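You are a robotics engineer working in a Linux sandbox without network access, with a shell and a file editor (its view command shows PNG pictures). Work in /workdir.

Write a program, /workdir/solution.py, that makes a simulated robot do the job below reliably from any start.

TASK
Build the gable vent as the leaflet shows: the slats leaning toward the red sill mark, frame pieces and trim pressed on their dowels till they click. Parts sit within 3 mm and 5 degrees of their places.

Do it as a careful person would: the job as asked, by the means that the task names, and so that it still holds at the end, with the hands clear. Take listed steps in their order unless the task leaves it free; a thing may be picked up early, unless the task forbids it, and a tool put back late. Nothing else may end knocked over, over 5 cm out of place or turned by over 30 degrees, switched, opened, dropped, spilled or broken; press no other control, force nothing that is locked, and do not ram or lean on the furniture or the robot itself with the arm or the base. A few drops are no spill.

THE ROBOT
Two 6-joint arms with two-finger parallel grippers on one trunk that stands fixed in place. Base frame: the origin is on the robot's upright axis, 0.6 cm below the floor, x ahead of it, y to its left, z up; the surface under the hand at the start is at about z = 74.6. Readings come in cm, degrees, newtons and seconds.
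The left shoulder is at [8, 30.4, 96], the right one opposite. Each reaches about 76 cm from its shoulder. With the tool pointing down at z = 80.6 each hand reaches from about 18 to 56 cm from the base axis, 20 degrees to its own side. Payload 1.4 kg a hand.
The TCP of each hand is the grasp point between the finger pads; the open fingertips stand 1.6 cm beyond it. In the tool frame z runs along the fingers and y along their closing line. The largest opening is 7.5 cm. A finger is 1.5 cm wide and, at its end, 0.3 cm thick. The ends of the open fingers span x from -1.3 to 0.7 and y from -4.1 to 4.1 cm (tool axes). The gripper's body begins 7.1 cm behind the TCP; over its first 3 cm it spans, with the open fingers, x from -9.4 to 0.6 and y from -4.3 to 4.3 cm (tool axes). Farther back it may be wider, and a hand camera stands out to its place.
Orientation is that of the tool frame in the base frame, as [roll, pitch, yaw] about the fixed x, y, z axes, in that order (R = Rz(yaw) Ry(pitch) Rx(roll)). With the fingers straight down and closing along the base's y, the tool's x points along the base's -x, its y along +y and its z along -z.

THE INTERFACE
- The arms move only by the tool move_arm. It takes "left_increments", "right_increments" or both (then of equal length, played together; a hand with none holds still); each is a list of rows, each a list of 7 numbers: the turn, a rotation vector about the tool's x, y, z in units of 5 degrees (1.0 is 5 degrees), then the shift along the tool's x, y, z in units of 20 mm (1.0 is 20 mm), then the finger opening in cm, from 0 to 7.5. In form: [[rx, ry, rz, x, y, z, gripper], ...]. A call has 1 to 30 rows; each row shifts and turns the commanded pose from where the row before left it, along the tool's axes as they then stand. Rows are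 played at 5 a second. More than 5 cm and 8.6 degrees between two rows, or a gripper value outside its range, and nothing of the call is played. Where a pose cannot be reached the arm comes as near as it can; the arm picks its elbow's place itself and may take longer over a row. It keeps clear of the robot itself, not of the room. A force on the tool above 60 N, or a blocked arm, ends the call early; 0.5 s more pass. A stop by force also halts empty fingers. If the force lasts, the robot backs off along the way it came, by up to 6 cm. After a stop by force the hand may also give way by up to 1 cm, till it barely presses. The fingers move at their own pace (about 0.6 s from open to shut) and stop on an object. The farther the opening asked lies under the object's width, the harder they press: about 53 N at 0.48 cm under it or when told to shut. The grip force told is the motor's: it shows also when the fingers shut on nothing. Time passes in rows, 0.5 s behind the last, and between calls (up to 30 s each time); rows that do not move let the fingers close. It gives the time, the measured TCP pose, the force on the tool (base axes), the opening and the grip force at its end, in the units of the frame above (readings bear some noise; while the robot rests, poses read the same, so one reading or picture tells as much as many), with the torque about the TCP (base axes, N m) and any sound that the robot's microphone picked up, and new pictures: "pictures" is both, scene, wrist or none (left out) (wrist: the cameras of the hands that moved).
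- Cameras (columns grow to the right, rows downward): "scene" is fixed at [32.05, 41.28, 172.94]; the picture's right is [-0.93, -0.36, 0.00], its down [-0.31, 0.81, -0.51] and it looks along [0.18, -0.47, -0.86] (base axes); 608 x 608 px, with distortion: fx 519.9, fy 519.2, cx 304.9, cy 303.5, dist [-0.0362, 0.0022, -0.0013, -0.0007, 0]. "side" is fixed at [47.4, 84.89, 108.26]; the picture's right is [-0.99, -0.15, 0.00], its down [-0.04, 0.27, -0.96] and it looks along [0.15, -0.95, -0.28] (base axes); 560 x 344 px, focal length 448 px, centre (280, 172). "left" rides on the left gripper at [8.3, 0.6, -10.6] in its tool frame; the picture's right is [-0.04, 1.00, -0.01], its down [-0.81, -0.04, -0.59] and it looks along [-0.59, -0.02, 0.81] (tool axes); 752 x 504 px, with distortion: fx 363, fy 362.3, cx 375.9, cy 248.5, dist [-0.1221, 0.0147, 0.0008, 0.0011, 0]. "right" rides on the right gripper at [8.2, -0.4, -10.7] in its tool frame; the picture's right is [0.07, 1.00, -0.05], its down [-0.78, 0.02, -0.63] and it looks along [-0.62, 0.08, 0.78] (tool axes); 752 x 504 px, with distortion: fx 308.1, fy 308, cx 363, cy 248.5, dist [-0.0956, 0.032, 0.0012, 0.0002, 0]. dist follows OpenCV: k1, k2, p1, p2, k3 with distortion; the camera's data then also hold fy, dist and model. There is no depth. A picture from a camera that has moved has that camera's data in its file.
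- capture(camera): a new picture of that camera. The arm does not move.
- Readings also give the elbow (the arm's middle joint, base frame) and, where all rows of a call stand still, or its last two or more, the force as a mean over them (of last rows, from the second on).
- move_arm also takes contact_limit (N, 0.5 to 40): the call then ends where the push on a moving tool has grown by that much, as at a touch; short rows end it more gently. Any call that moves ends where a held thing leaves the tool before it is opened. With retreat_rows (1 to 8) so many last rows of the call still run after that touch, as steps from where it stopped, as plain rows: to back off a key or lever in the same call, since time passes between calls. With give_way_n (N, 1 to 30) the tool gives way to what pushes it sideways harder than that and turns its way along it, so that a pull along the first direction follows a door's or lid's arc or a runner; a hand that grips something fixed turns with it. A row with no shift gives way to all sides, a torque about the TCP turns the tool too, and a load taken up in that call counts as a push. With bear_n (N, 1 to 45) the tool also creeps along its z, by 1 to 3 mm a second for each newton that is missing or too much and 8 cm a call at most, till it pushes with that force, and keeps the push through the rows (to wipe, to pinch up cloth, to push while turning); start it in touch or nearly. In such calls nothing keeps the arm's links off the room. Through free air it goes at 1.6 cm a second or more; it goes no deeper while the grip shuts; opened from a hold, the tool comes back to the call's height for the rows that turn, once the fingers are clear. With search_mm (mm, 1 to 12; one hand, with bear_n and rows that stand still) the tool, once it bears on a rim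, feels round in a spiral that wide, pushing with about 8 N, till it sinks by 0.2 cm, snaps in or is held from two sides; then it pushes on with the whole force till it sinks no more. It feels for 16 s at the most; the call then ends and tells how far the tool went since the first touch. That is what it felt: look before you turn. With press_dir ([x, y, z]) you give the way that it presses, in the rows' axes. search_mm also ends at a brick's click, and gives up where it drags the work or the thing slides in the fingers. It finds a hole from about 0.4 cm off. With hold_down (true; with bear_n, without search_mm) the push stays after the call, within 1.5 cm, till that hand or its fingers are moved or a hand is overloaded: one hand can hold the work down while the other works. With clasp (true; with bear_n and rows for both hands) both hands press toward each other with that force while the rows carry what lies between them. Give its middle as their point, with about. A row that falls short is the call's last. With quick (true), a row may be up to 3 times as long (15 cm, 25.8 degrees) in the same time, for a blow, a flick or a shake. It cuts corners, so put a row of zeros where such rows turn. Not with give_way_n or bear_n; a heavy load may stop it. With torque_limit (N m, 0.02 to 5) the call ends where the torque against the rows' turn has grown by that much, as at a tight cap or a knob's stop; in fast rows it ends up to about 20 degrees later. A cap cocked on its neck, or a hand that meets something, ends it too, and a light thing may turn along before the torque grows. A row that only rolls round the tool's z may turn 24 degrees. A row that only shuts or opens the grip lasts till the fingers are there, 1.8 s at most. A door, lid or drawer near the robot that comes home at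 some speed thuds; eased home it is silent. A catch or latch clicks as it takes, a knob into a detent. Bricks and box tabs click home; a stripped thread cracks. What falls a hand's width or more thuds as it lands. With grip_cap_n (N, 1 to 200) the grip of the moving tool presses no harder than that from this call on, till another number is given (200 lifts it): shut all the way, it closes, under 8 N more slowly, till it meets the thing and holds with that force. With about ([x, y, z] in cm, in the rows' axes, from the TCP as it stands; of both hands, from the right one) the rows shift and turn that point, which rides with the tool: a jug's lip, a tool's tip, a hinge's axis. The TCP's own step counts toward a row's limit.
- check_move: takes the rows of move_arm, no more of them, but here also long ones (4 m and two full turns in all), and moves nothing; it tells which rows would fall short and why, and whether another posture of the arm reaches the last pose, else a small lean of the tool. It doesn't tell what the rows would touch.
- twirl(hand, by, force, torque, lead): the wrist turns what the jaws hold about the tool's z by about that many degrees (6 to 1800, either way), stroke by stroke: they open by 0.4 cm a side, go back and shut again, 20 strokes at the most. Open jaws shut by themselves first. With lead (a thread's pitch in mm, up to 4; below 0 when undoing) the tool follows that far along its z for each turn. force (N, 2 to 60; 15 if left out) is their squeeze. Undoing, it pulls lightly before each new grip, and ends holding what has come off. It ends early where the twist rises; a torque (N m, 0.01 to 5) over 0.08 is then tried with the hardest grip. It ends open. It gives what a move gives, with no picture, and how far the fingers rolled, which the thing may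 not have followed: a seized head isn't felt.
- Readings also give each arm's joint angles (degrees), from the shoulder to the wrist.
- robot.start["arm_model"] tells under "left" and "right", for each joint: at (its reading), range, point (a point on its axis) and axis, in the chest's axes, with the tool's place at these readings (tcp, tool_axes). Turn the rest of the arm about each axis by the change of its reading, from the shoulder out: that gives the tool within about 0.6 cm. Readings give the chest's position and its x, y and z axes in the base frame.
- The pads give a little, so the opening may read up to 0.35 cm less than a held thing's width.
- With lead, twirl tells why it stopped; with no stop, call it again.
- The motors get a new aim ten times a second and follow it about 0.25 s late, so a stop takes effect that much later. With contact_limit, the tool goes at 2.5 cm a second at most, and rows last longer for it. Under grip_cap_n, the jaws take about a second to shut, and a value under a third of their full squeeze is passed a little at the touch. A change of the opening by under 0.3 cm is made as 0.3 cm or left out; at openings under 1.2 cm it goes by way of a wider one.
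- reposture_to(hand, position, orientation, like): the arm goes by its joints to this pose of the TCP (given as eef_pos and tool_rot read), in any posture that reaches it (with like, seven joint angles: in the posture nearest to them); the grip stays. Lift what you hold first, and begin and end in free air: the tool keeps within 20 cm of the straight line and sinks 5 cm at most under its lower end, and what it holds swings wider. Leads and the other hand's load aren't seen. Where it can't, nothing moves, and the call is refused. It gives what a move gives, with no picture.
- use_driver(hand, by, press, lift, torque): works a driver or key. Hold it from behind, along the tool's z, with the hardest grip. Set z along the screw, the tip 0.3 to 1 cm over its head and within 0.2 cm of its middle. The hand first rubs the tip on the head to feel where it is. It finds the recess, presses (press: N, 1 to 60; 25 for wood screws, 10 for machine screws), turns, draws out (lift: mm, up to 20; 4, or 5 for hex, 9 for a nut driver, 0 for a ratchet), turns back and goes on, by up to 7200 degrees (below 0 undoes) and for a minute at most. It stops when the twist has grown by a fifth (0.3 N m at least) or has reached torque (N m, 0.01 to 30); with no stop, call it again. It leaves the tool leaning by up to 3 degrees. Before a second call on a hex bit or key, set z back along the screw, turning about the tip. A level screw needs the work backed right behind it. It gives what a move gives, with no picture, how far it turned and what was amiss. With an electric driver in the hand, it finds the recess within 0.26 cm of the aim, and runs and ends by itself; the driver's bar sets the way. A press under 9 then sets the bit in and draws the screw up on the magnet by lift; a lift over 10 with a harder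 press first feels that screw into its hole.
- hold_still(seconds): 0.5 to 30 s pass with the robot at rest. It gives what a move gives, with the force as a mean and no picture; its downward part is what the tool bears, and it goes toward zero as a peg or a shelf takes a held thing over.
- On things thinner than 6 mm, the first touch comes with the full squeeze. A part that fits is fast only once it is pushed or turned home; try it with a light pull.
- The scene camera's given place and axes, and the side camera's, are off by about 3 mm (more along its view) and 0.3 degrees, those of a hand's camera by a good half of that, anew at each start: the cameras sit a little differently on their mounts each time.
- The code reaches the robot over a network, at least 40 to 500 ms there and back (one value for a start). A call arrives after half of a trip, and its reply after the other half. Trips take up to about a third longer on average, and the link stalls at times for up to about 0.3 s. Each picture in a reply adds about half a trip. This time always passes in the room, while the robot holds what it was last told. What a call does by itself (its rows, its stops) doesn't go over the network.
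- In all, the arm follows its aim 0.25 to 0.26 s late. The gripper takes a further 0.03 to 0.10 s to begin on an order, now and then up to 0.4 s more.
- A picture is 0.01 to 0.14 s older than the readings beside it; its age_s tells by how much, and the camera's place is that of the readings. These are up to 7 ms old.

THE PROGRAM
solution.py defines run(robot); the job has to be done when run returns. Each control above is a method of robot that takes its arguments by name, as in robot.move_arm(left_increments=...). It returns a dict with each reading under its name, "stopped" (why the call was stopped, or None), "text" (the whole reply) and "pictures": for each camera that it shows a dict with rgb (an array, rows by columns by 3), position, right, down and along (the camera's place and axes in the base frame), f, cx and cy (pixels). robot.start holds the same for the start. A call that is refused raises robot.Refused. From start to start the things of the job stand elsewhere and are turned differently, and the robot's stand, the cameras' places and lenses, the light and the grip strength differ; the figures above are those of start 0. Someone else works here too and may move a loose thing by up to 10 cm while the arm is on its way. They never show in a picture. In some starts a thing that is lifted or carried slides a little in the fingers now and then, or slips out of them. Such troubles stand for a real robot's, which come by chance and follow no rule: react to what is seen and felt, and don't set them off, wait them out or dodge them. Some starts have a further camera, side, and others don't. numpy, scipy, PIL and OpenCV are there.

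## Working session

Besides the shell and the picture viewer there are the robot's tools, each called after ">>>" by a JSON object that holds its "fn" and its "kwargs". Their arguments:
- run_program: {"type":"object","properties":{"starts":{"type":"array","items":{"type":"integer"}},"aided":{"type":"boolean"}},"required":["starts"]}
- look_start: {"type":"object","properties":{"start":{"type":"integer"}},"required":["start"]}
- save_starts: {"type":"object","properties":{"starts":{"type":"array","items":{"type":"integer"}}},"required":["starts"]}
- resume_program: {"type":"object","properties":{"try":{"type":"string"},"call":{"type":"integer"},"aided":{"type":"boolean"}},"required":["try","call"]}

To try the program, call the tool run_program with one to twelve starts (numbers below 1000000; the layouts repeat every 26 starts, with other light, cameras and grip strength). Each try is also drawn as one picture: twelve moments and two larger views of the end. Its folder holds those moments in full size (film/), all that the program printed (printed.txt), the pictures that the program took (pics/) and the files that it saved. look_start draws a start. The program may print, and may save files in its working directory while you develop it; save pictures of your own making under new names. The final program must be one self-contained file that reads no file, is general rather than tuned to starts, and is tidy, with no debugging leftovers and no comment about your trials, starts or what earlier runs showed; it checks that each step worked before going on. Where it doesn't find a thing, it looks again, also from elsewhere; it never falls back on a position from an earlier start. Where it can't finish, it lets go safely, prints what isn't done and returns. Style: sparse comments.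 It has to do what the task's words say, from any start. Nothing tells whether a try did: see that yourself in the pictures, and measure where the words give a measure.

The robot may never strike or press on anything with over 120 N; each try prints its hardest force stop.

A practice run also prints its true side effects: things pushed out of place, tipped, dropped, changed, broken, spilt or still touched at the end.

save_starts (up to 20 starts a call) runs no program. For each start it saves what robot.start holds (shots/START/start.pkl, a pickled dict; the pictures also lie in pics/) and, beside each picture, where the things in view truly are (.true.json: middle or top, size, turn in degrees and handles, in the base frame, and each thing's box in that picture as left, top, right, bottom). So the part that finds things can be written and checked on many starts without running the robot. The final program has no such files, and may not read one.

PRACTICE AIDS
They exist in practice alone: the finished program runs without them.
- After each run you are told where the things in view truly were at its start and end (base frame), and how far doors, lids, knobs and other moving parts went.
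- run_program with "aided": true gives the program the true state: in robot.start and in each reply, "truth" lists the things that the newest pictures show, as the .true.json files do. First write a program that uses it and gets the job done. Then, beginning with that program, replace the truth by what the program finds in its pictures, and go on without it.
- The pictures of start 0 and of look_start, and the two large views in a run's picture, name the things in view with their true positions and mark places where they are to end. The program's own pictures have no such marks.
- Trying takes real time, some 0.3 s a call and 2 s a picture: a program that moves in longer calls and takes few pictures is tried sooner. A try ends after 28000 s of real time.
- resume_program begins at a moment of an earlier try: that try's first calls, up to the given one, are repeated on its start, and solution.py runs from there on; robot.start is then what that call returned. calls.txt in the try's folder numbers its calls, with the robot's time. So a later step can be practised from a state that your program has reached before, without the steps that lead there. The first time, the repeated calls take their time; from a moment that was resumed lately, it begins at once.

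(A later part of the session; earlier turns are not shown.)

```bash
cd /workdir && cat src/g_plan.py
```

```text
# ---------------------------------------------------------------- planning

NO = 40.0  # a cost from here on means that it can't be done
RANDOM = np.random.default_rng(0)
# A grasp's figures: which way round, place along the part, tilt, depth, gap beside the part, skew in yaw and in roll.
WAY, ALONG, TILT, DEPTH, GAP, YAW, ROLL = range(7)
FINGER_BALLS = [(0, 1.1, 0.65), (0, 0, 0.7), (-1.3, 0, 0.7), (-0.2, -1.5, 0.9), (-1.5, -1.5, 0.9), (-2.8, -1.5, 0.9),
                (-0.6, -3.3, 1.3), (-2.4, -3.3, 1.3), (-4.2, -3.3, 1.3), (-1.1, -5.5, 1.8), (-4.3, -5.5, 1.8),
                (-7.5, -5.5, 1.8)]
ROUGH_HAND = np.array([(x, k * (r - 0.45), z, r, k) for x, z, r in FINGER_BALLS for k in (-1, 1)]
                      + [(x, y, -7.8, 2.3, 0) for x, y in grid((-7.8, -4.4, -1), (-3.4, 0, 3.4))]
                      + [(*ball, 0) for ball in HAND_BALLS])
ROUGH_RADII = np.r_[ROUGH_HAND[:, 3], np.full(sum(len(c) for _, c in LIMBS), LIMB_RADIUS)]
SHY_RADII = ROUGH_RADII + 1.3 * (ROUGH_RADII == LIMB_RADIUS)  # the robot keeps its arms farther apart than they are thick
LENS, GAZE = np.array([8.3, 0, -10.6]), np.array([-0.6, 0, 0.8])


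def search(cheap, dear, low, high, count=3000, share=250, rounds=3, first=None, fixed=0):
    """Random search in a box. `dear` is only added for the samples that `cheap` ranks best. Best come first."""
    low, high = np.array(low, float), np.array(high, float)
    x = RANDOM.uniform(low, high, (count, len(low)))
    x = first(x) if first else x
    found, costs = x[:0], np.zeros(0)
    for k in range(rounds + 1):
        cost = cheap(x)
        best = np.argsort(cost + RANDOM.uniform(0, 6 if k == 0 else 20, len(x)))[:share]
        found, costs = np.vstack([found, x[best]]), np.r_[costs, cost[best] + dear(x[best])]
        order = np.argsort(costs)
        found, costs = found[order], costs[order]
        x = np.repeat(found[:20], share // 12, 0)
        steps = RANDOM.normal(size=x.shape) * (high - low) * 0.12 / 2 ** k * (RANDOM.random(x.shape) < 0.6)
        x[:, fixed:] = np.clip(x + steps, low, high)[:, fixed:]
    return found, costs


def shortage(value, least, weight):
    """A cost that grows as a margin shrinks, and forbids what is under the least."""
    return np.where(value > least, weight / np.maximum(value, least), NO + weight / least + 2 * (least - value) / weight)


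def strain(q):
    return shortage(slack(q), 2, 8) + (q[..., 4] / 70) ** 4


def crowding(gaps, weight=0.3):
    return (shortage(gaps, 0.06, weight) - weight / 3).sum(-1)


def rough_hand(tools, width):
    return apply(tools, ROUGH_HAND[:, :3] + np.multiply.outer(width, ROUGH_HAND[:, 4:] * Y) / 2)


def rough_arm(arm, q, width):
    return np.concatenate([rough_hand(arm.base @ forward(arm.side, q + arm.errors[0]), width), arm.limbs(q)], -2)


def ball_gap(a, b):
    square = (a * a).sum(-1)[..., None] + (b * b).sum(-1)[..., None, :] - 2 * a @ np.swapaxes(b, -1, -2)
    return (np.sqrt(np.maximum(square, 0)) - SHY_RADII[:a.shape[-2], None] - SHY_RADII[:b.shape[-2]]).min((-1, -2))


class Handle:
    """A bar to be gripped across its x from the side of its z; `pose` places it in its part."""

    def __init__(self, pose, half, weight=1.0):
        self.pose, self.half, self.weight = pose, half, weight

    @classmethod
    def facing(cls, part, direction):
        pose = max(turn("y", (0, 90, 180, 270)), key=lambda T: T[:3, 2] @ direction)
        return cls(pose, abs(pose[:3, :3].T @ part.shape.half), part.shape.half.prod() / 30)

    def bounds(self, skew):
        high = np.array([1, self.half[1] - 1.2, 68, min(2 * self.half[2] - 0.1, 3.4), 1.3, 42 * skew, 30 * skew])
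        low = -high
        low[[DEPTH, GAP]] = 0.35, 0.3
        return low, high

    def tools(self, x, skew=1):
        return (self.pose @ shift(x[:, [ALONG]] * Y + (self.half[2] - x[:, [DEPTH]]) * Z) @ turn("z", skew * x[:, YAW])
                @ turn("y", skew * x[:, ROLL]) @ turn("x", x[:, TILT]) @ turn("z", np.where(x[:, WAY] > 0, 90, -90))
                @ DOWN @ shift(-TIP * Z))

    def opening(self, x):
        yaw, roll = np.radians(abs(x[:, [YAW, ROLL]])).T
        return 2 * (self.half[0] / np.cos(yaw) + (0.8 + x[:, DEPTH]) * np.tan(yaw) + x[:, DEPTH] * np.sin(roll) + x[:, GAP])

    def insecurity(self, x):
        bite = x[:, DEPTH] - self.half[0] * np.radians(abs(x[:, ROLL]))
        skew = abs(x[:, YAW]) * self.half[1] / 60 + abs(x[:, ROLL]) / 5 * max(self.half[0], 1)
        from_lens = box_distance(apply(inv(self.pose) @ self.tools(x), LENS[None])[:, 0], np.array([[0 * Z, self.half]]))
        return (shortage(bite, 0.3, 1.5) * (1 + self.weight * (x[:, ALONG] / 4) ** 2) + skew + (x[:, TILT] / 60) ** 2
                + (5 / np.maximum(from_lens - 1.5, 0.5)) ** 2 + NO * (self.opening(x) > WIDEST))


def mostly_straight(x):
    x[:, [YAW, ROLL]] *= RANDOM.random((len(x), 2)) < 0.45
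    return x


def varied(x, costs, count):
    """The best grasp of each sort."""
    sorts = np.c_[x[:, WAY] > 0, np.rint(x[:, ALONG] / 1.2), np.rint(x[:, TILT] / 18)]
    index = np.sort(np.unique(sorts, axis=0, return_index=True)[1])
    return index[costs[index] < NO][:count]


class Grasp:
    def __init__(self, arm, handle, x, cost):
        self.arm, self.cost, self.width, self.up = arm, cost, 2 * handle.half[0], handle.pose[:3, 2]
        self.tool, self.squared = handle.tools(x[None])[0], handle.tools(x[None], 0)[0]
        self.opening, self.depth = min(handle.opening(x[None])[0], WIDEST), x[DEPTH] / np.cos(np.radians(x[TILT]))


class Planner:
    def __init__(self, world):
        self.world = world

    def picks(self, arm, part, handle, more_cheap=lambda x: 0, more_dear=lambda x: 0, skew=1):
        pose, things = part.pose, self.world.known()

        def cheap(x):
            tools = pose @ handle.tools(x)
            reach = np.maximum(*(strain(arm.solve_roughly(tools @ shift(-back * Z))) for back in (0, 5)))
            return handle.insecurity(x) + reach + more_cheap(x)

        def dear(x):
            tools, unrolled = pose @ handle.tools(x), pose @ handle.tools(x * (np.arange(7) != ROLL))
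            squared = apply(shift(0.4 * Z) @ unrolled @ inv(handle.tools(x, 0)), part.shape.hull)
            swept = ramp(self.world.clearance(squared, 0, self.world.known(part))[:, 1:], -0.1, -0.5).sum(1)
            return crowding(self.world.hand_clearance(tools, handle.opening(x), things)) + 5 * swept + more_dear(x)

        return search(cheap, dear, *handle.bounds(skew), count=6000, first=mostly_straight)

    def seatings(self, arm, part, seat, grips):
        """For grips in the part's axes: the cost of reaching the seat the better way round, and which way that is."""
        poses = self.world.seat_pose(seat) @ part.shape.flips[:2]
        tools = poses[:, None] @ grips
        up, threaded = poses[0, :3, 2], part.kind in ("rail", "short trim")
        steps = (-1.5 * up, (2 * part.shape.half[2] + 2) * up + (0.4 + threaded) * X)
        cost = np.maximum(*(strain(arm.solve_roughly(shift(step) @ tools)) for step in steps))
        pad = apply(grips, [[0, 0, 0.6]])[:, 0]
        tilt = np.degrees(np.arccos(np.clip(-grips[:, 2, 2], -1, 1)))
        awkward = (tilt / 35) ** 2 + (pad[:, 1] / part.shape.half[1] * 4) ** 2 + NO * (abs(grips[:, 0, 1]) < 0.98)
        return cost.min(0) + awkward + 2 * (1 + grips[:, 2, :3] @ GAZE), cost.argmin(0)

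    def room_at_seat(self, part, seat, grips, flips):
        """The cost of the hand's room at the seat, and how far above it a slat is better let go."""
        heights = np.array((0, 0.7, 1.4) if part.kind == "slat" else (0,))
        tools = [self.world.seat_pose(seat) @ shift(up * Z) @ part.shape.flips[flips] @ grips for up in heights]
        width, things = 2 * part.shape.half[0] + 0.7, self.world.known(part)
        cost = np.array([crowding(self.world.hand_clearance(t, width, things)) for t in tools]) + heights[:, None]
        return cost.min(0), heights[cost.argmin(0)]

    def seating(self, arm, seat):
        """For the part as it is held: the cost of seating it, its way round, and the height at which to let go."""
        part, grips = arm.held, inv(arm.held.local)[None]
        reach, flips = self.seatings(arm, part, seat, grips)
        room, heights = self.room_at_seat(part, seat, grips, flips)
        return reach[0] + room[0], part.shape.flips[flips[0]], heights[0]

    def seating_cost(self, arm, part, seat, handle):
        def cheap(x):
            return self.seatings(arm, part, seat, handle.tools(x, 0))[0]

        def dear(x):
            grips = handle.tools(x, 0)
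            return self.room_at_seat(part, seat, grips, self.seatings(arm, part, seat, grips)[1])[0]
        return cheap, dear

    def first_grasp(self, part, seat):
        """The best way to take a part up, be it carried straight to its seat or handed over."""
        handle, options = Handle.facing(part, part.pose[2, :3]), []
        arms = [a for a in self.world.arms.values() if norm((part.middle - shoulder(a.side))[:2]) < 66 + part.shape.half[1]]
        for arm in arms if handle.pose[2, 2] > 0.9 else ():
            x, costs = self.picks(arm, part, handle, *self.seating_cost(arm, part, seat, handle))
            options.append(Grasp(arm, handle, x[0], costs[0]))
        for arm in arms if min([o.cost for o in options], default=NO) > 13 else ():
            x, costs = self.picks(arm, part, handle)
            index = varied(x, costs, 50)
            if len(index):
                k, _, taking = self.handover(arm, part, seat, handle.tools(x[index], 0), 2 * handle.half[0], costs[index])
                options.append(Grasp(arm, handle, x[index[k]], min(taking.cost + 2, costs[index[k]] / 4 + 0.7 * NO)))
        return min(options, key=lambda o: o.cost, default=None)

    def handover(self, giver, part, seat, grips, width, grip_costs):
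        """Which of the giver's grips, the part's pose between the hands, and the other hand's grasp."""
        world, taker, handle = self.world, self.world.other(giver), Handle.facing(part, Z)
        reach, room = self.seating_cost(taker, part, seat, handle)
        low, high = handle.bounds(0)
        low[GAP] = high[GAP] = 1.0
        x, costs = search(lambda x: handle.insecurity(x) + np.minimum(reach(x), 15), room, low, high, share=500, rounds=0)
        index = varied(x, np.minimum(costs, NO - 1), 70)
        x, costs, takes = x[index], costs[index], handle.tools(x[index])
        hands = rough_hand(takes, handle.opening(x))
        pairs = np.array([shortage(ball_gap(hand, hands), 0.9, 4) for hand in rough_hand(grips, width)])
        pairs += np.add.outer(grip_costs, costs)
        first, second = np.unravel_index(np.argsort(pairs, axis=None)[:120], pairs.shape)
        wrists = [apply(T, [[-4.4, 0, -22]])[:, 0] for T in (grips[first], takes[second])]
        left = unit(wrists[0] - wrists[1]) * SIDE[giver.side]
        ahead = unit(np.cross(left, wrists[0] + wrists[1]))
        level = shift(0 * left)
        level[:, :3, :3] = np.stack([ahead, left, np.cross(ahead, left)], 1)

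        def unpack(y):
            k = y[:, 0].astype(int)
            poses = shift(y[:, 1:4]) @ turn("z", y[:, 4]) @ turn("x", y[:, 5]) @ turn("y", y[:, 6]) @ level[k]
            return k, poses, giver.solve_roughly(poses @ grips[first[k]]), taker.solve_roughly(poses @ takes[second[k]])

        def cheap(y):
            k, poses, giving, taking = unpack(y)
            backed = [arm.solve_roughly(poses @ grip @ shift(-6 * Z))
                      for arm, grip in ((giver, grips[first[k]]), (taker, takes[second[k]]))]
            return (pairs[first[k], second[k]] + sum(map(strain, (giving, taking, *backed))) + (y[:, 3] - world.table) / 10
                    + 4 * ramp(world.inland(y[:, 1:4]), 14, 2))

        def dear(y):
            _, poses, giving, taking = unpack(y)
            arms, things = [rough_arm(giver, giving, width), rough_arm(taker, taking, 5)], world.known(part)
            gaps = [world.clearance(balls, ROUGH_RADII + 1.5, things) for balls in arms]
            gaps.append(world.clearance(apply(poses, part.shape.hull), 1.5, things))
            return sum(crowding(g.min(1, keepdims=True), 1) for g in gaps) + shortage(ball_gap(*arms), 0.8, 1)

        y, cost = search(cheap, dear, (0, 26, -16, world.table + 8, -45, -45, -100),
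                         (len(first) - 1e-6, 52, 16, world.table + 28, 45, 45, 25), count=8000, share=150, fixed=1)
        (k,), (pose,) = unpack(y[:1])[:2]
        return first[k], pose, Grasp(taker, handle, x[second[k]], cost[0])

    def pressing(self, point, newtons):
        """The arm and the pose of its shut fingers that bear on a point with the least twist in the wrist."""
        world, options = self.world, []

        def unpack(x):
            tools = turn("x", x[:, 0]) @ turn("y", x[:, 1]) @ turn("z", x[:, 2]) @ DOWN
            tips = apply(tools, FINGERTIPS)
            weights = np.exp((tips[..., 2].min(1, keepdims=True) - tips[..., 2]) / 0.03)
            return shift(point - np.einsum("nk,nkj->nj", weights / weights.sum(1, keepdims=True), tips)) @ tools

        for arm in world.arms.values():
            def cheap(x):
                q = arm.solve_roughly(unpack(x))
                give = arm.give(q + arm.errors[0], -newtons * Z, apply(inv(arm.base), point))
                return (strain(q) + strain(arm.solve_roughly(shift(4 * Z) @ unpack(x))) + abs(q[:, 5]) / 200
                        + ((give / (9, 9, 9, 1.5, 1.5, 1.5)) ** 2).sum(1))

            def dear(x):
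                return crowding(world.hand_clearance(shift(0.5 * Z) @ unpack(x), 0, world.known()))

            x, costs = search(cheap, dear, (-28, -28, -180), (28, 28, 180), count=6000, share=100, rounds=4)
            options.append((costs[0], arm, unpack(x[:1])[0]))
        return min(options, key=lambda o: o[0])

    def resting_place(self, arm):
        """A pose of the hand in which it can let go of its part, just above the table and the boards."""
        world, part = self.world, arm.held
        grip, things = inv(part.local), world.known(part)

        def unpack(x):
            poses = turn("z", x[:, 3]) @ turn("y", 90 * x[:, 0].astype(int))
            poses[:, :3, 3] = np.c_[x[:, 1], x[:, 2] * SIDE[arm.side], world.table + 1 + abs(poses[:, 2, :3]) @ part.shape.half]
            return poses

        def cheap(x):
            reach = sum(strain(arm.solve_roughly(shift(up * Z) @ unpack(x) @ grip)) for up in (0, 8))
            return reach + shortage(world.inland(unpack(x)[:, :3, 3]), 7, 20) + norm(x[:, 1:3] - (42, 30)) / 10

        def dear(x):
            return (crowding(world.clearance(apply(unpack(x), part.shape.hull), 0, things))
                    + crowding(world.hand_clearance(unpack(x) @ grip, arm.width + 1.5, things)))

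        return unpack(search(cheap, dear, (0, 25, 8, -180), (3.99, 60, 58, 180), 12000, fixed=1)[0][:1])[0] @ grip

    def side_room(self, part, poses):
        """How far a level part's outline stays from everything else."""
        points = np.vstack([apply(b.pose, b.shape.hull) for b in self.world.known(part) if b.parent is None])
        points = points[np.unique(np.rint(points[:, :2] / 0.8), axis=0, return_index=True)[1]]
        out = abs(apply(inv(poses), points)[..., :2]) - part.shape.half[:2]
        return out.max(-1).min(-1, initial=4)

    def spot_cost(self, poses, steps):
        """How hard it is to reach the seats with the frame at these poses."""
        world, total = self.world, 0
        x = np.zeros((18, 7))
        x[:, [WAY, TILT, DEPTH]] = grid((-1, 1), range(-48, 49, 12), [1])
        for seats in steps:
            for seat in (seats[0], seats[-1]):
                parts = [p for p in world.known() if p.kind == seat.kind]
                grips = seat.local(world.size) @ Handle(np.eye(4), world.shapes[seat.kind].half).tools(x)
                costs = []
                for arm in world.arms.values():
                    far_side = sum(p.middle[1] * SIDE[arm.side] for p in parts) < 0
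                    costs.append((strain(arm.solve_roughly(poses[:, None] @ grips)) + (x[:, TILT] / 35) ** 2).min(1) + 3 * far_side)
                total = total + np.min(costs, 0) * len(seats) / 4
        return total

    def spots(self, steps):
        world = self.world

        def unpack(x):
            return shift(np.c_[x[:, :2], np.full(len(x), world.table + world.frame.shape.half[2])]) @ turn("z", x[:, 2])

        def cheap(x):
            poses = unpack(x)
            on_table = world.inland(apply(poses, world.frame.shape.dowels)).min(1)
            return shortage(self.side_room(world.frame, poses), 0.5, 3) + shortage(on_table, 1.5, 3) + abs(x[:, 0] - 42) / 10

        x, costs = search(cheap, lambda x: self.spot_cost(unpack(x), steps), (34, -22, -270), (62, 22, 90), 12000, 400, 2)
        return unpack(x), costs

    def frame_move(self, steps):
        """A grasp on the frame and its way to a better spot, if there is one."""
        world, frame = self.world, self.world.frame
        spots, costs = self.spots(steps)
        now = self.spot_cost(frame.pose[None], steps)[0] + 3
        sorts = np.rint(np.c_[spots[:, :2, 3] / 2, heading(spots[:, :2, 0]) / 8])
        index = np.sort(np.unique(sorts, axis=0, return_index=True)[1])
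        index = index[costs[index] < now - 2.5][:200]
        spots, costs, options = spots[index], costs[index], []
        for k, arm in itertools.product(range(1, 5), world.arms.values()) if len(index) else ():
            (centre, half), crosswise = frame.shape.boxes[k], k % 2 == 0
            handle = Handle(shift(centre) @ turn("z", 90 * crosswise), half[[1, 0, 2]] if crosswise else half, 3)
            x, grasp_costs = self.picks(arm, frame, handle, skew=0)
            for i in varied(x, grasp_costs, 25):
                grasp = Grasp(arm, handle, x[i], grasp_costs[i])
                total = costs + grasp.cost / 2 + strain(arm.solve_roughly(spots @ grasp.tool))
                options += [(total[j], grasp, spots[j]) for j in np.argsort(total)[:12] if total[j] - costs[j] < NO]
        for _, grasp, spot in sorted(options, key=lambda o: o[0])[:300]:
            way = self.frame_way(grasp, spot)
            if way is not None:
                return grasp, way
        return None, None

    def frame_way(self, grasp, spot):
        frame, share = self.world.frame, np.linspace(0, 1, 16)
        short = wrap(heading(spot[:2, 0]) - heading(frame.pose[:2, 0]))
        for angle, power in itertools.product((short, short - 360 * np.sign(short)), (1, 0.4, 2.5)):
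            places = frame.middle + share[:, None] * (spot[:3, 3] - frame.middle)
            way = shift(places) @ turn("z", heading(frame.pose[:2, 0]) + angle * share ** power)
            if slack(grasp.arm.solve_roughly(way @ grasp.tool)).min() < 2:
                continue
            room = self.side_room(frame, way)
            hand = self.world.hand_clearance(way @ grasp.tool, grasp.opening, self.world.known(frame))
            if room.min() > min(room[0] - 0.2, room[-1] - 0.2, 1.5) and hand[:, 1:].min() > 0.8:
                return way
        return None

    def path_gaps(self, arm, q, width):
        """Along postures: the least gap to the surroundings, and to the other arm."""
        world, other = self.world, self.world.other(arm)
        things = [body for body in world.known() if body is not arm.held and (not arm.held or body.parent is not arm.held)]
        balls, others = rough_arm(arm, q, width), rough_arm(other, other.q, other.width)
        gaps, between_arms = world.clearance(balls, ROUGH_RADII, things).min(1), ball_gap(balls, others)
        if arm.held:
            poses = arm.tool(q) @ arm.held.local
            gaps = np.minimum(gaps, world.clearance(apply(poses, arm.held.shape.hull), 0, things).min(1))
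            load = box_distance(apply(inv(poses), others), arm.held.shape.boxes) - ROUGH_RADII
            between_arms = np.minimum(between_arms, load.min(1))
        return gaps, between_arms

    def route(self, arm, goal, width):
        """Postures to pass on the way to a goal, and whether that way is safe."""
        ends = np.array([arm.q, goal])
        tools = arm.tool(ends)
        end_gaps = np.minimum(*self.path_gaps(arm, ends, width))

        def danger(stops):
            q = np.vstack([joint_steps(arm.side, a, b, 2.0, 7.0) for a, b in zip([arm.q, *stops], stops)])
            from_ends = norm(rough_hand(arm.tool(q), 0)[:, None] - rough_hand(tools, 0)).max(-1)
            wanted = np.minimum((end_gaps - 0.3 + 0.12 * from_ends).min(1), 2.5)
            return (wanted - np.minimum(*self.path_gaps(arm, q, width))).max()

        count = 400
        steps = RANDOM.uniform((-6, -5, -1), (4, 5, 14), (count, 2, 3)) * RANDOM.choice((0, 0.5, 1), (count, 2, 1))
        vias = arm.solve(shift(steps) @ tools @ shift(-norm(steps)[..., None] * RANDOM.random((count, 2, 1)) * Z))
        high = (arm.q + goal) / 2 + RANDOM.uniform((-15, -40, -15, -25, -20, -20), (15, 0, 15, 15, 20, 20), (count, 6))
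        ways = [[a, *([m] if k % 2 else []), b, goal] for k, ((a, b), m) in enumerate(zip(vias, high))]
        ways = [way for way in ways if slack(np.array(way)).min() > min(1, slack(ends).min() - 0.5)]
        ways.sort(key=lambda way: norm(np.diff([arm.q, *way], axis=0) * (1, 1, 1, 0.5, 0.5, 0.3)).sum())
        best = np.inf, [goal]
        for way in [[goal]] + ways[::4]:
            best = min(best, (danger(way), way), key=lambda pair: pair[0])
            if best[0] <= 0:
                break
        return best[1], best[0] < 0.3

    def viewpoint(self, arm, points, normals, headroom, seen, postures):
        """A posture that best adds to what is `seen` of points with these normals, clear of the other arm's postures."""
        world, lens, middle = self.world, arm.lens, points.mean(0)
        other = world.other(arm)
        others = rough_arm(other, np.array([other.q, *postures]), other.width)
        lens.pose, things = np.eye(4), world.known(arm.held)
        upward = np.degrees(np.arctan(0.2 * lens.size[1] / lens.focal[1]))

        def unpack(x):
            eyes = shift(middle) @ turn("z", x[:, 0]) @ turn("y", 90 + x[:, 1]) @ shift(-x[:, [2]] * Z)
            cameras = eyes @ turn("z", x[:, 3]) @ turn("x", x[:, 4] - upward) @ turn("y", x[:, 5])
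            return cameras, arm.solve_roughly(cameras @ inv(arm.camera.local))

        def sharpness(cameras, hidden=False):
            rays = cameras[:, None, :3, 3] - points
            gain = lens.free(lens.project(apply(inv(cameras), points)), 15) * 25 / np.maximum(norm(rays), 17)
            gain = gain * np.maximum((unit(rays) * normals).sum(-1), 0) ** 2
            if hidden:
                offsets = others[len(others) // 2] - points[:, None]
                along = np.clip(np.einsum("pbk,npk->npb", offsets, unit(rays)), 0, norm(rays)[..., None])
                gain = gain * ((offsets ** 2).sum(-1) - along ** 2 > ROUGH_RADII ** 2).all(-1)
            return np.maximum(gain, seen)

        def blindness(gain):
            return 30 * (1 - np.sqrt(gain).mean(1))

        def cheap(x):
            cameras, q = unpack(x)
            hands = rough_hand(cameras @ inv(arm.camera.local), WIDEST)[:, ::6]
            cramped = (hands[..., 2].min(1) < world.table + headroom) | (norm(hands[:, :, None] - others[0, ::3]).min((1, 2)) < 7)
            cost = strain(q) + 30 + abs(q - arm.q).max(1) / 120 + NO * cramped
            cost[cost < 45] += blindness(sharpness(cameras[cost < 45])) - 30
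            return cost

        def dear(x):
            cameras, q = unpack(x)
            balls = rough_arm(arm, q, WIDEST)
            return (blindness(sharpness(cameras, True)) - blindness(sharpness(cameras))
                    + shortage(ball_gap(balls[:, None], others).min(1), 2, 6)
                    + crowding(world.clearance(balls, ROUGH_RADII + 2.5, things).min(1, keepdims=True))
                    + shortage((balls[..., 2] - ROUGH_RADII).min(1) - world.table - headroom, 0.1, 0.3))

        x, costs = search(cheap, dear, (-180, 15, 15, -180, -12, -25), (180, 90, 48, 180, 12, 25), count=9000, share=100)
        cameras, q = unpack(x[:1])
        return (q[0], sharpness(cameras, True)[0]) if costs[0] < NO else (None, seen)


def joint_steps(side, a, b, cm, degrees):
    """Postures from a to b, so close that the tool moves no more than this between two."""
    count = 1
    while True:
        q = np.linspace(a, b, count + 1)
        poses = forward(side, q)
        far, turned = apart(poses[:-1], poses[1:])
        excess = max(far.max() / cm, turned.max() / degrees, abs(b - a).max() / count / degrees / 1.3)
        if excess <= 1:
            return q[1:]
        count = int(count * excess) + 1
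```

```bash
cd /workdir && cat src/h_motion.py src/i_survey.py
```

```text
# ---------------------------------------------------------------- moving and looking


class Mishap(Exception):
    """A step didn't go as planned; `place` is where to look."""

    def __init__(self, what, place=None):
        super().__init__(what)
        self.place = place


class Rig:
    def __init__(self, robot):
        self.robot, self.world = robot, World(robot.start)
        self.planner, self.arms = Planner(self.world), self.world.arms
        self.reply, self.sounds = robot.start, ""

    def take(self, reply):
        self.reply = reply
        self.sounds += str(reply.get("heard", ""))
        for side, arm in self.arms.items():
            arm.q, arm.width = inverse(side, read_pose(reply, side)), reply[side + "_width"]
            arm.visit(arm.q)

    def play(self, arm, aims, rest=1, **options):
        """Sends the arm's aim through these postures, one row each unless a step is too long for that."""
        aims = [arm.aim, *aims]
        aims = np.vstack([arm.aim, *(joint_steps(arm.side, a, b, 4.8, 8.4) for a, b in zip(aims, aims[1:])),
                          *[aims[-1]] * rest])
        poses = forward(arm.side, aims)
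        steps = between(np.eye(4), inv(poses[:-1]) @ poses[1:]) / (5, 5, 5, 2, 2, 2)
        rows = np.c_[steps.round(7), np.full(len(steps), arm.opening)].tolist()
        for k in range(0, len(rows), 30):
            self.take(self.robot.move_arm(**{arm.side + "_increments": rows[k:k + 30]}, **options))
            arm.aim = aims[:k + 31][-1]
            trouble = self.reply["stopped"] or next((v for k, v in self.reply.items() if "out of reach" in k), None)
            if trouble:
                arm.aim, arm.goal, arm.droop = arm.q, arm.q, np.zeros(6)
            for hand in self.arms.values():
                if hand.held and hand.width < hand.clasp / 2:
                    part, hand.held = hand.held, None
                    part.forget()
                    raise Mishap(f"the {part.kind} slipped out of the fingers", hand.pose[:3, 3])
            if trouble:
                raise Mishap(f"the {arm.side} arm was stopped: {trouble}", arm.pose[:3, 3])

    def follow(self, arm, path):
        """Moves through free air, and learns from where the joints come to rest."""
        arm.unsettle(False)
        self.play(arm, arm.lead(np.array(path), arm.q))
        arm.droop = np.clip(arm.droop + 0.6 * np.clip(path[-1] - arm.q, -2, 2), -4, 4)

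    def push(self, arm, tools, forces, point):
        """Goes through poses while exerting these forces at a point, which is given in tool axes."""
        path = arm.solve(np.array(tools))
        gives = [arm.give(q, force, apply(forward(arm.side, q), point)) for q, force in zip(path + arm.errors[0], forces)]
        arm.unsettle(True)
        self.play(arm, arm.lead(path, arm.goal) + gives)

    def travel(self, arm, goal):
        width = arm.width if arm.held else max(arm.width, arm.opening)
        stops, safe = self.planner.route(arm, goal, width)
        other = self.world.other(arm)
        if not safe and not other.held and abs(other.q - other.rest).max() > 5:
            self.go_through(other, self.planner.route(other, other.rest, other.width)[0])
            stops, safe = self.planner.route(arm, goal, width)
        if not safe:
            raise Mishap(f"no free way for the {arm.side} arm")
        self.go_through(arm, stops)

    def go_through(self, arm, stops):
        path = []
        for a, b in zip([arm.q, *stops], stops):
            if abs(b - a).max() > 0.3 or b is stops[-1]:
                near = b + (a - b) * min(0.5, 2.5 / (abs(b - a).max() + 1e-9))
                path += [*joint_steps(arm.side, a, near, 3.2, 7), (near + b) / 2, b]
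        self.follow(arm, path)

    def glide(self, arm, tool, cm=1.0):
        path = arm.solve(line(arm.pose, tool, cm, 4))
        if slack(path).min() < min(-1, slack(arm.q) - 1):
            raise Mishap(f"out of the {arm.side} arm's reach")
        self.follow(arm, path)

    def settle(self, arm, tool, tolerance, points=((0, 0, TIP),), loose=np.zeros(3), tries=6):
        """Corrects till the points, in tool axes, are where they should be; along `loose` it matters less."""
        for left in range(tries, -1, -1):
            off = apply(arm.pose, points) - apply(tool, points)
            error = norm(off - 0.6 * np.outer(off @ loose, loose)).max()
            if error < tolerance or not left:
                return error
            self.glide(arm, tool)

    def grip(self, arm, opening):
        arm.opening = float(np.clip(opening, 0, WIDEST))
        self.play(arm, [], 2)

    def look(self, *cameras, focus=None):
        self.take(self.robot.hold_still(seconds=0.5))
        views = [self.world.view(name, self.robot.capture(camera=name)["pictures"][name]) for name in cameras]
        self.world.study(views, focus)
        return views

    def park(self, *arms):
        for arm in arms or self.arms.values():
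            if arm.held:
                self.travel(arm, arm.solve(shift(8 * Z) @ self.planner.resting_place(arm)))
            elif abs(arm.q - arm.rest).max() > 5:
                self.travel(arm, arm.rest)

    def watch(self, arm, points, normals, headroom, seen=0, postures=()):
        q, seen = self.planner.viewpoint(arm, points, normals, headroom, seen, postures)
        if q is not None:
            arm.opening = WIDEST
            self.travel(arm, q)
        return seen


# ---------------------------------------------------------------- keeping track of the things

SLANTS = unit(np.array([(-1, 0, 1.5), (0, 1, 1.5), (0, -1, 1.5), (1, 0, 1.5)]))
SEEN = 0.46
SEARCHES = [(["frame"], 0.5), (["board"], 0.3), (["left jamb", "right jamb"], 0.56), (["slat"], 0.56), (["long trim"], 0.56),
            (["rail"], 0.56), (["short trim"], 0.56)]


def evidence(bodies, views):
    return sum((view.met.get(body, 0) for view in views for body in bodies), np.zeros((2, 2)))


def gone(bodies, views):
    met = evidence(bodies, views)
    return met[0, 1] > 25 and agreement(met) < SEEN


class Surveyor(Rig):
    surveyed = False

    def tour(self, points, count):
        """Pictures of points from all sides, so many by each free hand."""
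        normals, points = np.tile(SLANTS, (len(points), 1)), np.repeat(points, len(SLANTS), 0)
        views, seen, free = [], np.zeros(len(points)), [arm for arm in self.arms.values() if not arm.held]
        for arm in free:
            own = points[:, 1] * SIDE[arm.side] > (points[:, 1] * SIDE[arm.side]).max() - 130 / len(free)
            for _ in range(count):
                seen[own] = self.watch(arm, points[own], normals[own], 15, seen[own])
                views += self.look(arm.side)
            self.park(arm)
        return views

    def find_frame(self):
        world = self.world
        for attempt in range(6):
            for view in self.tour(self.table_points(), 1) if attempt > 3 else self.look("scene"):
                Finder(world, [view]).find(["frame"], 0.42)
            if world.frame.local is not None:
                return
            for arm in self.arms.values():
                self.travel(arm, arm.rest + (RANDOM.uniform(-35, 35), 0, 0, 0, 0, 0))
        raise Mishap("the frame is nowhere to be seen")

    def table_points(self):
        return grid(range(26, 75, 8), range(-56, 57, 8), [self.world.table + 2])

    def survey(self, near=None):
        """Looks round a place, and over the whole table if that isn't enough, for all that has no place or has left it."""
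        world, views = self.world, []
        self.park()
        if world.frame.local is None:
            self.find_frame()
            views += self.look("scene") + self.tour(apply(world.frame.pose, world.frame.shape.dowels * 1.3), 1)
            world.balance_colours(views)
        else:
            views += self.look("scene")
        if near is not None:
            views += self.tour(near * (1, 1, 0) + grid((-10, 0, 10), (-10, 0, 10), [world.table + 2]), 2)
            self.take_stock(views)
        if near is None or any(body.local is None for body in (world.frame, *world.parts)):
            self.take_stock(views + self.tour(self.table_points(), 4))
        self.surveyed = True

    def take_stock(self, views):
        world, frame = self.world, self.world.frame
        world.balance_colours(views)
        if frame.local is not None and len(world.stack(frame)) > 1 and gone(world.stack(frame), views):
            moves = grid(*[range(-12, 13, 4)] * 2, range(-30, 31, 15))
            starts = shift(moves * (1, 1, 0)) @ frame.pose @ turn("z", moves[:, 2])
            if not world.trace(views[:1], frame, starts, (0.1, 0.1, 5), (1.5, 1.5, 0.1)):
                raise Mishap("the vent isn't where it was")
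        for body in world.known():
            if not body.fixed and not isinstance(body.parent, Arm) and len(world.stack(body)) == 1 and gone([body], views):
                body.forget()
        finder = Finder(world, views)
        world.study(views)
        for slanted, (kinds, least) in itertools.product((False, True), SEARCHES):
            if finder.find(kinds, least - 0.08 * slanted, slanted):
                world.study(views)
        if frame.local is None:
            raise Mishap("the frame is nowhere to be seen")
        if world.edge is None:
            world.edge = finder.table_edge()
        world.farthest = max(world.farthest, *(apply(b.pose, b.shape.hull)[:, 0].max() + 2 for b in world.known()))

    def confirm(self, body, *cameras):
        views = self.look(*cameras, focus=body)
        if isinstance(body.parent, Arm) and agreement(evidence([body], views)) < SEEN + 0.08:
            hand, slips = body.parent.pose, grid((-3, -1.5, 0, 1.5, 3), range(-45, 46, 15), (0, 1.2))
            starts = hand @ shift(slips * Z) @ turn("y", slips[:, 1]) @ body.local @ shift(slips[:, :1] * Y)
            if self.world.trace(views, body, starts, (1.5, 6, 1.5), (0.6, 0.15, 0.6), hand):
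                views = self.look(*cameras, focus=body)
        if agreement(evidence([body], views)) < SEEN:
            raise Mishap(f"the {body.kind} isn't where it should be", body.middle)
        return views
```

```bash
cd /workdir && cat src/d_arm.py src/e_world.py
```

```text
# ---------------------------------------------------------------- what is believed


class Belief:
    """One Gaussian over all that is uncertain. Each owner keeps its own mean and takes corrections to it."""

    def __init__(self, size=180):
        self.cov, self.owners, self.spare = np.zeros((size, size)), [], np.eye(size)

    def enrol(self, root, correct):
        rows, self.spare = self.spare[:len(root)], self.spare[len(root):]
        self.owners.append((rows, correct))
        self.renew(rows, root)
        return rows

    def renew(self, rows, root, keep=0.0):
        fade = 1 + (keep - 1) * rows.sum(0)
        self.cov = self.cov * np.outer(fade, fade) + rows.T @ root @ root.T @ rows

    def root(self, J):
        values, vectors = np.linalg.eigh(J @ self.cov @ J.T)
        return vectors * np.sqrt(np.maximum(values, 0))

    def surprise(self, H, z):
        return np.sqrt(z @ np.linalg.solve(H @ self.cov @ H.T + np.eye(len(z)), z))

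    def learn(self, measures):
        """Each measure is a function that gives a Jacobian and a residual, both scaled to unit noise."""
        total = np.zeros(len(self.cov))
        for _ in range(2):
            H, z = map(np.concatenate, zip(*(measure() for measure in measures)))
            gain = np.linalg.solve(H @ self.cov @ H.T + np.eye(len(z)), H @ self.cov).T
            step = gain @ (z + H @ total) - total
            total += step
            for rows, correct in self.owners:
                correct(rows @ step)
        self.cov = self.cov - gain @ H @ self.cov
        self.cov = (self.cov + self.cov.T) / 2


class Placed:
    """Something whose pose is believed. It rides on its parent, if it has one."""

    def __init__(self, belief):
        self.belief, self.parent, self.local = belief, None, None
        self.rows = belief.enrol(np.zeros((6, 6)), self.correct)

    def correct(self, step):
        if self.local is not None:
            self.local = self.local @ twist(step)

    @property
    def pose(self):
        return self.parent.pose @ self.local if self.parent else self.local

    def jacobian(self, pivot):
        own = carry(self.pose, pivot) @ self.rows
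        return own + self.parent.jacobian(pivot) if self.parent else own

    def put(self, pose, degrees, cm, parent=None, axes=None):
        self.parent, self.local = parent, inv(parent.pose) @ pose if parent else pose
        self.doubt(degrees, cm, axes, keep=0)

    def forget(self):
        self.parent = self.local = None

    def doubt(self, degrees, cm, axes=None, keep=1):
        relative = np.eye(4) if axes is None else inv(self.pose) @ axes
        self.belief.renew(self.rows, carry(relative, np.zeros(3)) @ spread(degrees, cm), keep)


class Body(Placed, Thing):
    def __init__(self, belief, kind, shapes):
        super().__init__(belief)
        self.kind, self.shapes, self.fixed = kind, shapes, False

    @property
    def shape(self):
        return self.shapes[self.kind]


# ---------------------------------------------------------------- one arm

# A finger's sections: tool z, tool x of its back edge, thickness.
FINGER = np.array([(1.6, -0.5, 0.3), (-0.6, -2.6, 0.7), (-1.8, -3.8, 1.1), (-3.2, -5.2, 1.8), (-4.5, -7.0, 2.6),
                   (-5.3, -9.4, 2.9), (-7.1, -9.4, 2.9)])
FINGER_FRONT, TIP, WIDEST = 0.68, 1.6, 7.5
FINGERTIPS = grid((FINGER[0, 1], FINGER_FRONT), (-FINGER[0, 2], FINGER[0, 2]), [TIP])
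PALM = grid((-9.4, FINGER_FRONT), (-5, 5), (-9.2, -6.4))
# Balls round the gripper's motor, the camera and its boom: tool x, y, z and radius.
HAND_BALLS = np.array([(-4.4, 0, -11, 3.6), (-4.4, 0, -14, 3.6), (-4.4, 0, -17, 4.0), (8.8, 0, -11.6, 1.5),
                       (6.5, 0, -11.6, 0.9), (4.5, 0, -11.6, 0.9), (2.5, 0, -11.6, 0.9), (0.5, 0, -11.6, 0.9)])
LIMBS = [(1, grid([0], [0], (9, 15, 21, 26.4))), (2, grid((2, 7, 12, 17, 21, 24.5), [0], [6])),
         (3, np.array([(0, 0, -5), (5, 0, -7.4)]))]
LIMB_RADIUS = 4.5
# A joint trails its aim by up to FRICTION; that lag builds up by STICKING times the joint's own motion.
FRICTION = np.array([0.26, 0.74, 0.37, 0.43, 0.46, 0.32])
STICKING = np.array([1.2, 4.5, 2.6, 1.8, 2.3, 1.6])
STIFFNESS = np.array([1.3, 1.3, 1.3, 0.26, 0.2, 0.2])
WANDER = np.array([0.13, 0.09, 0.11, 0.18, 0.18, 0.18])


def read_pose(reply, side):
    T = shift(reply[side + "_eef_pos"])
    T[:3, :3] = Rotation.from_euler("xyz", reply[side + "_tool_rot"], degrees=True).as_matrix()
    return T


def hand_hulls(width):
    hulls = [PALM]
    for k, pair in itertools.product((-1, 1), zip(FINGER, FINGER[1:])):
        hulls.append(np.vstack([grid((back, FINGER_FRONT), (k * width / 2, k * (width / 2 + thick)), [z])
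                                for z, back, thick in pair]))
    return hulls


def hand_skin():
    """Balls over the shut hand: x, y, z, radius, and the way along y that each goes as the hand opens."""
    balls = [(*ball, 0) for ball in HAND_BALLS]
    balls += [(x, y, -7.4, 1.3, 0) for x, y in grid(np.linspace(-8.8, 0, 5), np.linspace(-4.2, 4.2, 5))]
    for z in (1.6, 1.0, 0.3, -0.6, -1.8, -3.2, -4.5, -5.4):
        back, thick = (np.interp(-z, -FINGER[:, 0], FINGER[:, k]) for k in (1, 2))
        for x, y, k in grid(np.linspace(back, FINGER_FRONT, 3 if z > 0 else 5), (0, thick), (-1, 1)):
            balls.append((x, k * y, z, 0, k))
    return np.array(balls)


HAND_SKIN = hand_skin()


def hand_points(tool, width):
    return apply(tool, HAND_SKIN[:, :3] + np.multiply.outer(width, HAND_SKIN[:, 4:] * Y) / 2)


class Arm:
    """Readings and aim of one arm, and how its true pose differs from the one that is read."""

    def __init__(self, belief, side, start):
        self.belief, self.side, self.held, self.touching = belief, side, None, False
        self.q = self.aim = self.goal = self.visited = inverse(side, read_pose(start, side))
        self.width, self.opening, self.clasp = start[side + "_width"], WIDEST, 0.0
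        self.droop, self.lag = np.zeros((2, 6))
        self.home = forward(side, self.q)[:3, 3]
        # Rows: joint offsets, twist of the base, sag per N m, backlash, what varies from posture to posture.
        self.errors = np.zeros((5, 6))
        self.errors[2:4] = (0, 0.05, 0.06, 0.21, 0.31, 0), (0, -0.08, -0.26, 0.11, 0.16, 0)
        root = np.diag(np.ravel([(0.3, 0.3, 0.3, 1.9, 1.6, 2.6), (0.65, 0.65, 0.45, 0.28, 0.28, 0.28),
                                 (0, 0.02, 0.03, 0.1, 0.1, 0.1), (0, 0.15, 0.13, 0.13, 0.1, 0.1), WANDER]))
        root[9:12, :6] = -screws(side, self.q, self.home)[3:] @ root[:6, :6]
        self.rows = belief.enrol(root, self.correct)
        self.correct(np.zeros(30))
        self.lens, self.camera = View(start["pictures"][side]), Placed(belief)
        self.camera.put(self.pose @ inv(read_pose(start, side)) @ self.lens.pose, 0.12, 0.15, self)
        block(self.lens, [apply(read_pose(start, side), hull) for hull in hand_hulls(WIDEST)], 8)
        self.rest = np.array([20.0 * SIDE[side], -35, 20, -45, 0, 0])

    def correct(self, step):
        self.errors += step.reshape(5, 6)
        self.base = twist(self.errors[1], self.home)
        self.pose = self.tool(self.visited)

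    def visit(self, q):
        """Pictures are from now on taken as made in this posture."""
        keep = np.exp(-norm(q - self.visited) / 25 - 0.005)
        self.belief.renew(self.rows[24:], np.diag(WANDER) * np.sqrt(1 - keep ** 2), keep)
        self.visited = q
        self.correct(np.r_[np.zeros(24), (keep - 1) * self.errors[4]])

    def unsettle(self, touching):
        """A touch, and the end of one, bends the links a little."""
        if touching or self.touching:
            self.belief.renew(self.rows[24:], np.diag(WANDER) * (1 + touching), 0.3)
            self.correct(np.r_[np.zeros(24), -0.7 * self.errors[4]])
        self.touching = touching

    def offsets(self, q):
        load = own_load(self.side, q)
        return self.errors[0] + self.errors[2] * load + self.errors[3] * np.tanh(load / 0.1) + self.errors[4]

    def tool(self, q):
        return self.base @ forward(self.side, q + self.offsets(q))

    def solve(self, tool):
        q = true = inverse(self.side, inv(self.base) @ tool)
        for _ in range(3):
            q = true - self.offsets(q)
        return q

    def solve_roughly(self, tool):
        return inverse(self.side, inv(self.base) @ tool) - self.errors[0]

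    def jacobian(self, pivot):
        load = own_load(self.side, self.visited)
        joints = screws(self.side, self.visited + self.errors[0], apply(inv(self.base), pivot))
        parts = [joints, carry(shift(self.home), pivot), joints * load, joints * np.tanh(load / 0.1), joints]
        return np.hstack(parts) @ self.rows

    def limbs(self, q):
        """Centres of the balls round the upper arm, the forearm and the wrist."""
        joints = links(self.side, q + self.errors[0])
        return np.concatenate([apply(self.base @ joints[k], centres) for k, centres in LIMBS], -2)

    def hulls(self):
        ball = unit(np.vstack([CORNERS, np.eye(3), -np.eye(3)])) * 1.12
        return ([apply(self.pose, hull) for hull in hand_hulls(self.width)]
                + [apply(self.pose, b[:3] + b[3] * ball) for b in HAND_BALLS]
                + [centre + LIMB_RADIUS * ball for centre in self.limbs(self.q)])

    def give(self, q, force, point):
        """How far beyond q the joints are to be aimed for the hand to exert a force at a point."""
        return np.degrees(force @ screws(self.side, q, point)[..., 3:, :]) / 100 / STIFFNESS

    def weight(self, q):
        if not self.held:
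            return 0
        newtons = 0.0045 * 8 * self.held.shape.boxes[:, 1].prod(1).sum()
        return self.give(q, newtons * Z, (forward(self.side, q) @ self.held.local)[..., :3, 3])

    def lead(self, path, start):
        """The aims that take the joints along a path in spite of friction and load."""
        lags, self.goal = [], path[-1]
        for step in np.diff([start, *path], axis=0):
            self.lag = np.clip(self.lag + STICKING * step, -FRICTION, FRICTION)
            lags.append(self.lag)
        return path + self.droop + self.weight(path) + lags


def block(view, hulls, margin):
    for hull in hulls:
        if ((hull - view.eye) @ view.pose[:3, 2]).min() > 1:
            shape = cv2.convexHull(view.project(hull).astype(np.int32))
            cv2.fillConvexPoly(view.blocked, shape, 1)
            cv2.polylines(view.blocked, [shape], True, 1, 2 * margin)


# ---------------------------------------------------------------- the work table as it is believed to be

PLATFORM = np.array([[(0, 0, 82.5), (14, 45, 6.5)]])
SCREEN_TINT = (0.99, 1, 1.035)
SIGHTING_FLOOR = np.diag([0.05, 0.05, 0.05, 0.012, 0.012, 0.012, 0.001]) ** 2


class Sighting:
    """What one picture tells about one body's pose relative to the camera."""

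    def __init__(self, world, view, body, fit):
        self.world, self.view, self.body, self.size = world, view, body, world.size
        self.quality, self.count, self.relative = fit.quality, fit.count, inv(view.pose) @ fit.pose
        axes = np.eye(7)
        axes[:6, :6] = spread(1, 1, fit.pose)
        trust = min(2.0, 60 / fit.count)
        info, pull = trust * axes.T @ fit.info @ axes, trust * axes.T @ fit.pull
        soften = np.linalg.inv(np.eye(7) + info @ SIGHTING_FLOOR)
        values, vectors = np.linalg.eigh(soften @ info)
        values = np.sqrt(np.maximum(values, 1e-6))
        self.scale, self.residual = (vectors * values).T, vectors.T @ soften @ pull / values

    def __call__(self):
        camera, pose = self.view.camera, self.body.pose
        J = spread(1, 1, pose).T @ (self.body.jacobian(pose[:3, 3]) - camera.jacobian(pose[:3, 3]))
        off = np.r_[between(np.eye(4), inv(pose) @ camera.pose @ self.relative), self.size - self.world.size]
        return self.scale @ np.vstack([J, self.world.rows[0]]), self.residual + self.scale @ off


class World:
    def __init__(self, start):
        self.belief, self.size, self.table, self.shapes = Belief(), 1.02, 74.5, {}
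        self.rows = self.belief.enrol(np.diag([0.04, 1.0]), self.correct)
        self.correct(np.zeros(2))
        self.arms = {side: Arm(self.belief, side, start) for side in SIDE}
        self.overhead = Placed(self.belief)
        self.overhead.put(View(start["pictures"]["scene"]).pose, 0.3, (0.3, 0.3, 0.6))
        self.bodies = [Body(self.belief, kind, self.shapes) for kind, count in KIT.items() for _ in range(count)]
        # The arms stay short of what may stand behind the farthest thing of the kit.
        self.edge, self.farthest, self.gains = None, 62, {}
        self.frame, self.boards, self.parts = self.bodies[0], self.bodies[1:3], self.bodies[3:]

    def correct(self, step):
        self.size, self.table = self.size + step[0], self.table + step[1]
        self.shapes.update({kind: shape.scaled(self.size) for kind, shape in SHAPES.items()})

    def known(self, *but):
        return [body for body in self.bodies if body.local is not None and body not in but]

    def stack(self, body):
        return [body, *(b for b in self.known() if b.parent is body)]

    def other(self, arm):
        return self.arms[OTHER[arm.side]]

    def seat_pose(self, seat):
        return self.frame.pose @ seat.local(self.size)

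    def inland(self, points):
        """How far points lie behind the table's near edge."""
        return points[..., :2] @ self.edge[:2] - self.edge[2]

    def lay_flat(self, body):
        """Takes in that a body lies on the table."""
        def measure():
            J, up = body.jacobian(body.middle), body.pose[:3, 2]
            half = body.shape.half[2]
            H = np.array([J[0], J[1], J[5] - self.rows[1] - half * self.rows[0]])
            z = np.array([np.degrees(up[1]), -np.degrees(up[0]), self.table + half - body.middle[2]])
            return H / 0.02, z / 0.02
        self.belief.learn([measure])

    def view(self, name, picture):
        view = View(picture)
        view.arm = self.arms.get(name)
        view.camera = view.arm.camera if view.arm else self.overhead
        view.pose, view.q = view.camera.pose, view.arm and view.arm.q
        view.smooth *= self.gains.get(view.camera, 1)
        for arm in self.arms.values():
            block(view, arm.hulls(), 5 if arm is view.arm else 2)
        return view

    def balance_colours(self, views):
        """Takes each camera's colour cast out, going by the frame's grey screen."""
        points, others = apply(self.frame.pose, self.frame.shape.patches[0][1] * self.frame.shape.half), self.known(self.frame)
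        for camera in {view.camera for view in views} - set(self.gains):
            own = [view for view in views if view.camera is camera]
            greys = np.vstack([lookup(view.smooth, view.project(points))[view.sees(points, others)] for view in own])
            if len(greys) > 8:
                self.gains[camera] = np.clip(np.median(greys[:, 1:2] / (greys + 0.1), 0) * SCREEN_TINT, 0.8, 1.25)
                for view in own:
                    view.smooth *= self.gains[camera]

    def looseness(self, body, anchor):
        root = self.belief.root(body.jacobian(body.middle) - anchor.jacobian(body.middle))
        return np.radians(np.linalg.norm(root[:3])) * 3 + np.linalg.norm(root[3:])

    def study(self, views, focus=None):
        """Matches the bodies to each picture, group by rigid group, then the one in focus to all pictures at once."""
        for view in views:
            if view.arm:
                view.arm.visit(view.q)
            view.pose, view.met = view.camera.pose, {}
            still = {body: body.at(body.pose) for body in self.known()}
            shown = {body: outline(view, thing, [t for t in still.values() if t is not thing], 7)[2].sum()
                     for body, thing in still.items() if body is not focus}
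            waiting = sorted((body for body in shown if shown[body] >= 12), key=shown.get, reverse=True)
            while waiting:
                groups = [[b for b in waiting if self.looseness(b, anchor) < 0.3] for anchor in waiting[:4]]
                group = max(groups, key=lambda bodies: sum(map(shown.get, bodies)))
                waiting = [body for body in waiting if body not in group]
                self.sight([view], group)
        if focus:
            self.sight(views, [focus], True)
        for arm in self.arms.values():
            arm.visit(arm.q)

    def sight(self, views, group, restless=False):
        pivot = np.mean([body.middle for body in group], 0)
        roots = [self.belief.root(group[0].jacobian(pivot) - view.camera.jacobian(pivot)) for view in views]
        root = np.hstack([max(roots, key=np.linalg.norm), spread(0.1, 0.04)])
        things, others = [b.at(b.pose) for b in group], [b.at(b.pose) for b in self.known(*group)]
        whole, sightings = None, []
        for widen in (1.3, 4):
            if whole is None or whole.quality < (0.65 if restless else 0.45):
                draws = int(np.clip(1500 * np.linalg.norm(root[:3]) * widen, 300, 9000))
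                fit = Fit(views, things, others, root * widen, pivot, draws=draws)
                whole = fit if whole is None or fit.quality > whole.quality + 0.08 else whole
        things = [t.at(whole.motion @ t.pose) for t in things]
        for view, (body, thing) in itertools.product(views, zip(group, things)):
            fit = Fit([view], [thing], things + others, spread(0.4, 0.08), draws=0, rounds=1, fine=True)
            view.met[body] = fit.met
            if min(whole.quality, fit.quality) > 0.36 and fit.count >= 12:
                sightings.append(Sighting(self, view, body, fit))
        if restless and whole.quality > 0.5 and any(self.belief.surprise(*sighting()) > 6 for sighting in sightings):
            group[0].doubt(3, 0.5)
        sightings = [sighting for sighting in sightings if self.belief.surprise(*sighting()) < 9]
        if sightings:
            self.belief.learn(sightings)
        for view in views:
            view.pose = view.camera.pose

    def trace(self, views, body, starts, degrees, cm, axes=None):
        """Seeks a body and what rides on it from each of several starting poses, and tells whether it was found."""
        group = self.stack(body)
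        others, root = [b.at(b.pose) for b in self.known(*group)], spread(degrees, cm, axes)
        fits = [Fit(views, [b.at(pose @ inv(body.pose) @ b.pose) for b in group], others, root, spacing=9) for pose in starts]
        best = max(fits, key=lambda fit: fit.quality * fit.count / (fit.count + 15))
        if best.quality > 0.52:
            body.put(best.pose, np.divide(degrees, 5), np.divide(cm, 5), body.parent, axes)
        return best.quality > 0.52

    def clearance(self, points, radii, things):
        """For each cloud of balls, its gap to the bounds of the work space, then to each thing; 3 cm at most."""
        radii = np.broadcast_to(radii, points.shape[:-1])
        gaps = np.full((len(points), len(things) + 1), 3.0)
        floor = np.minimum(np.minimum(points[..., 2] - self.table, self.farthest - points[..., 0]) - radii, 3)
        close = points[..., 0] < 24
        floor[close] = np.minimum(floor[close], box_distance(points[close], PLATFORM) - radii[close] - 1.5)
        gaps[:, 0] = floor.min(1)
        low, high = (points - radii[..., None]).min(1) - 3, (points + radii[..., None]).max(1) + 3
        for k, thing in enumerate(things, 1):
            pose, solids = thing.pose, thing.shape.solids
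            corners = apply(pose, (solids[:, None, 0] + CORNERS * solids[:, None, 1]).reshape(-1, 3))
            clouds = np.flatnonzero(((low < corners.max(0)) & (high > corners.min(0))).all(1))
            i, j = np.nonzero(points[clouds, :, 2] - radii[clouds] < corners[:, 2].max() + 3)
            i = clouds[i]
            local = apply(inv(pose), points[i, j])
            near = (abs(local) - (abs(solids[:, 0]) + solids[:, 1]).max(0)).max(1) - radii[i, j] < 3
            np.minimum.at(gaps[:, k], i[near], box_distance(local[near], solids) - radii[i, j][near])
        return gaps

    def hand_clearance(self, tools, width, things):
        return self.clearance(hand_points(tools, width), HAND_SKIN[:, 3], things)
```

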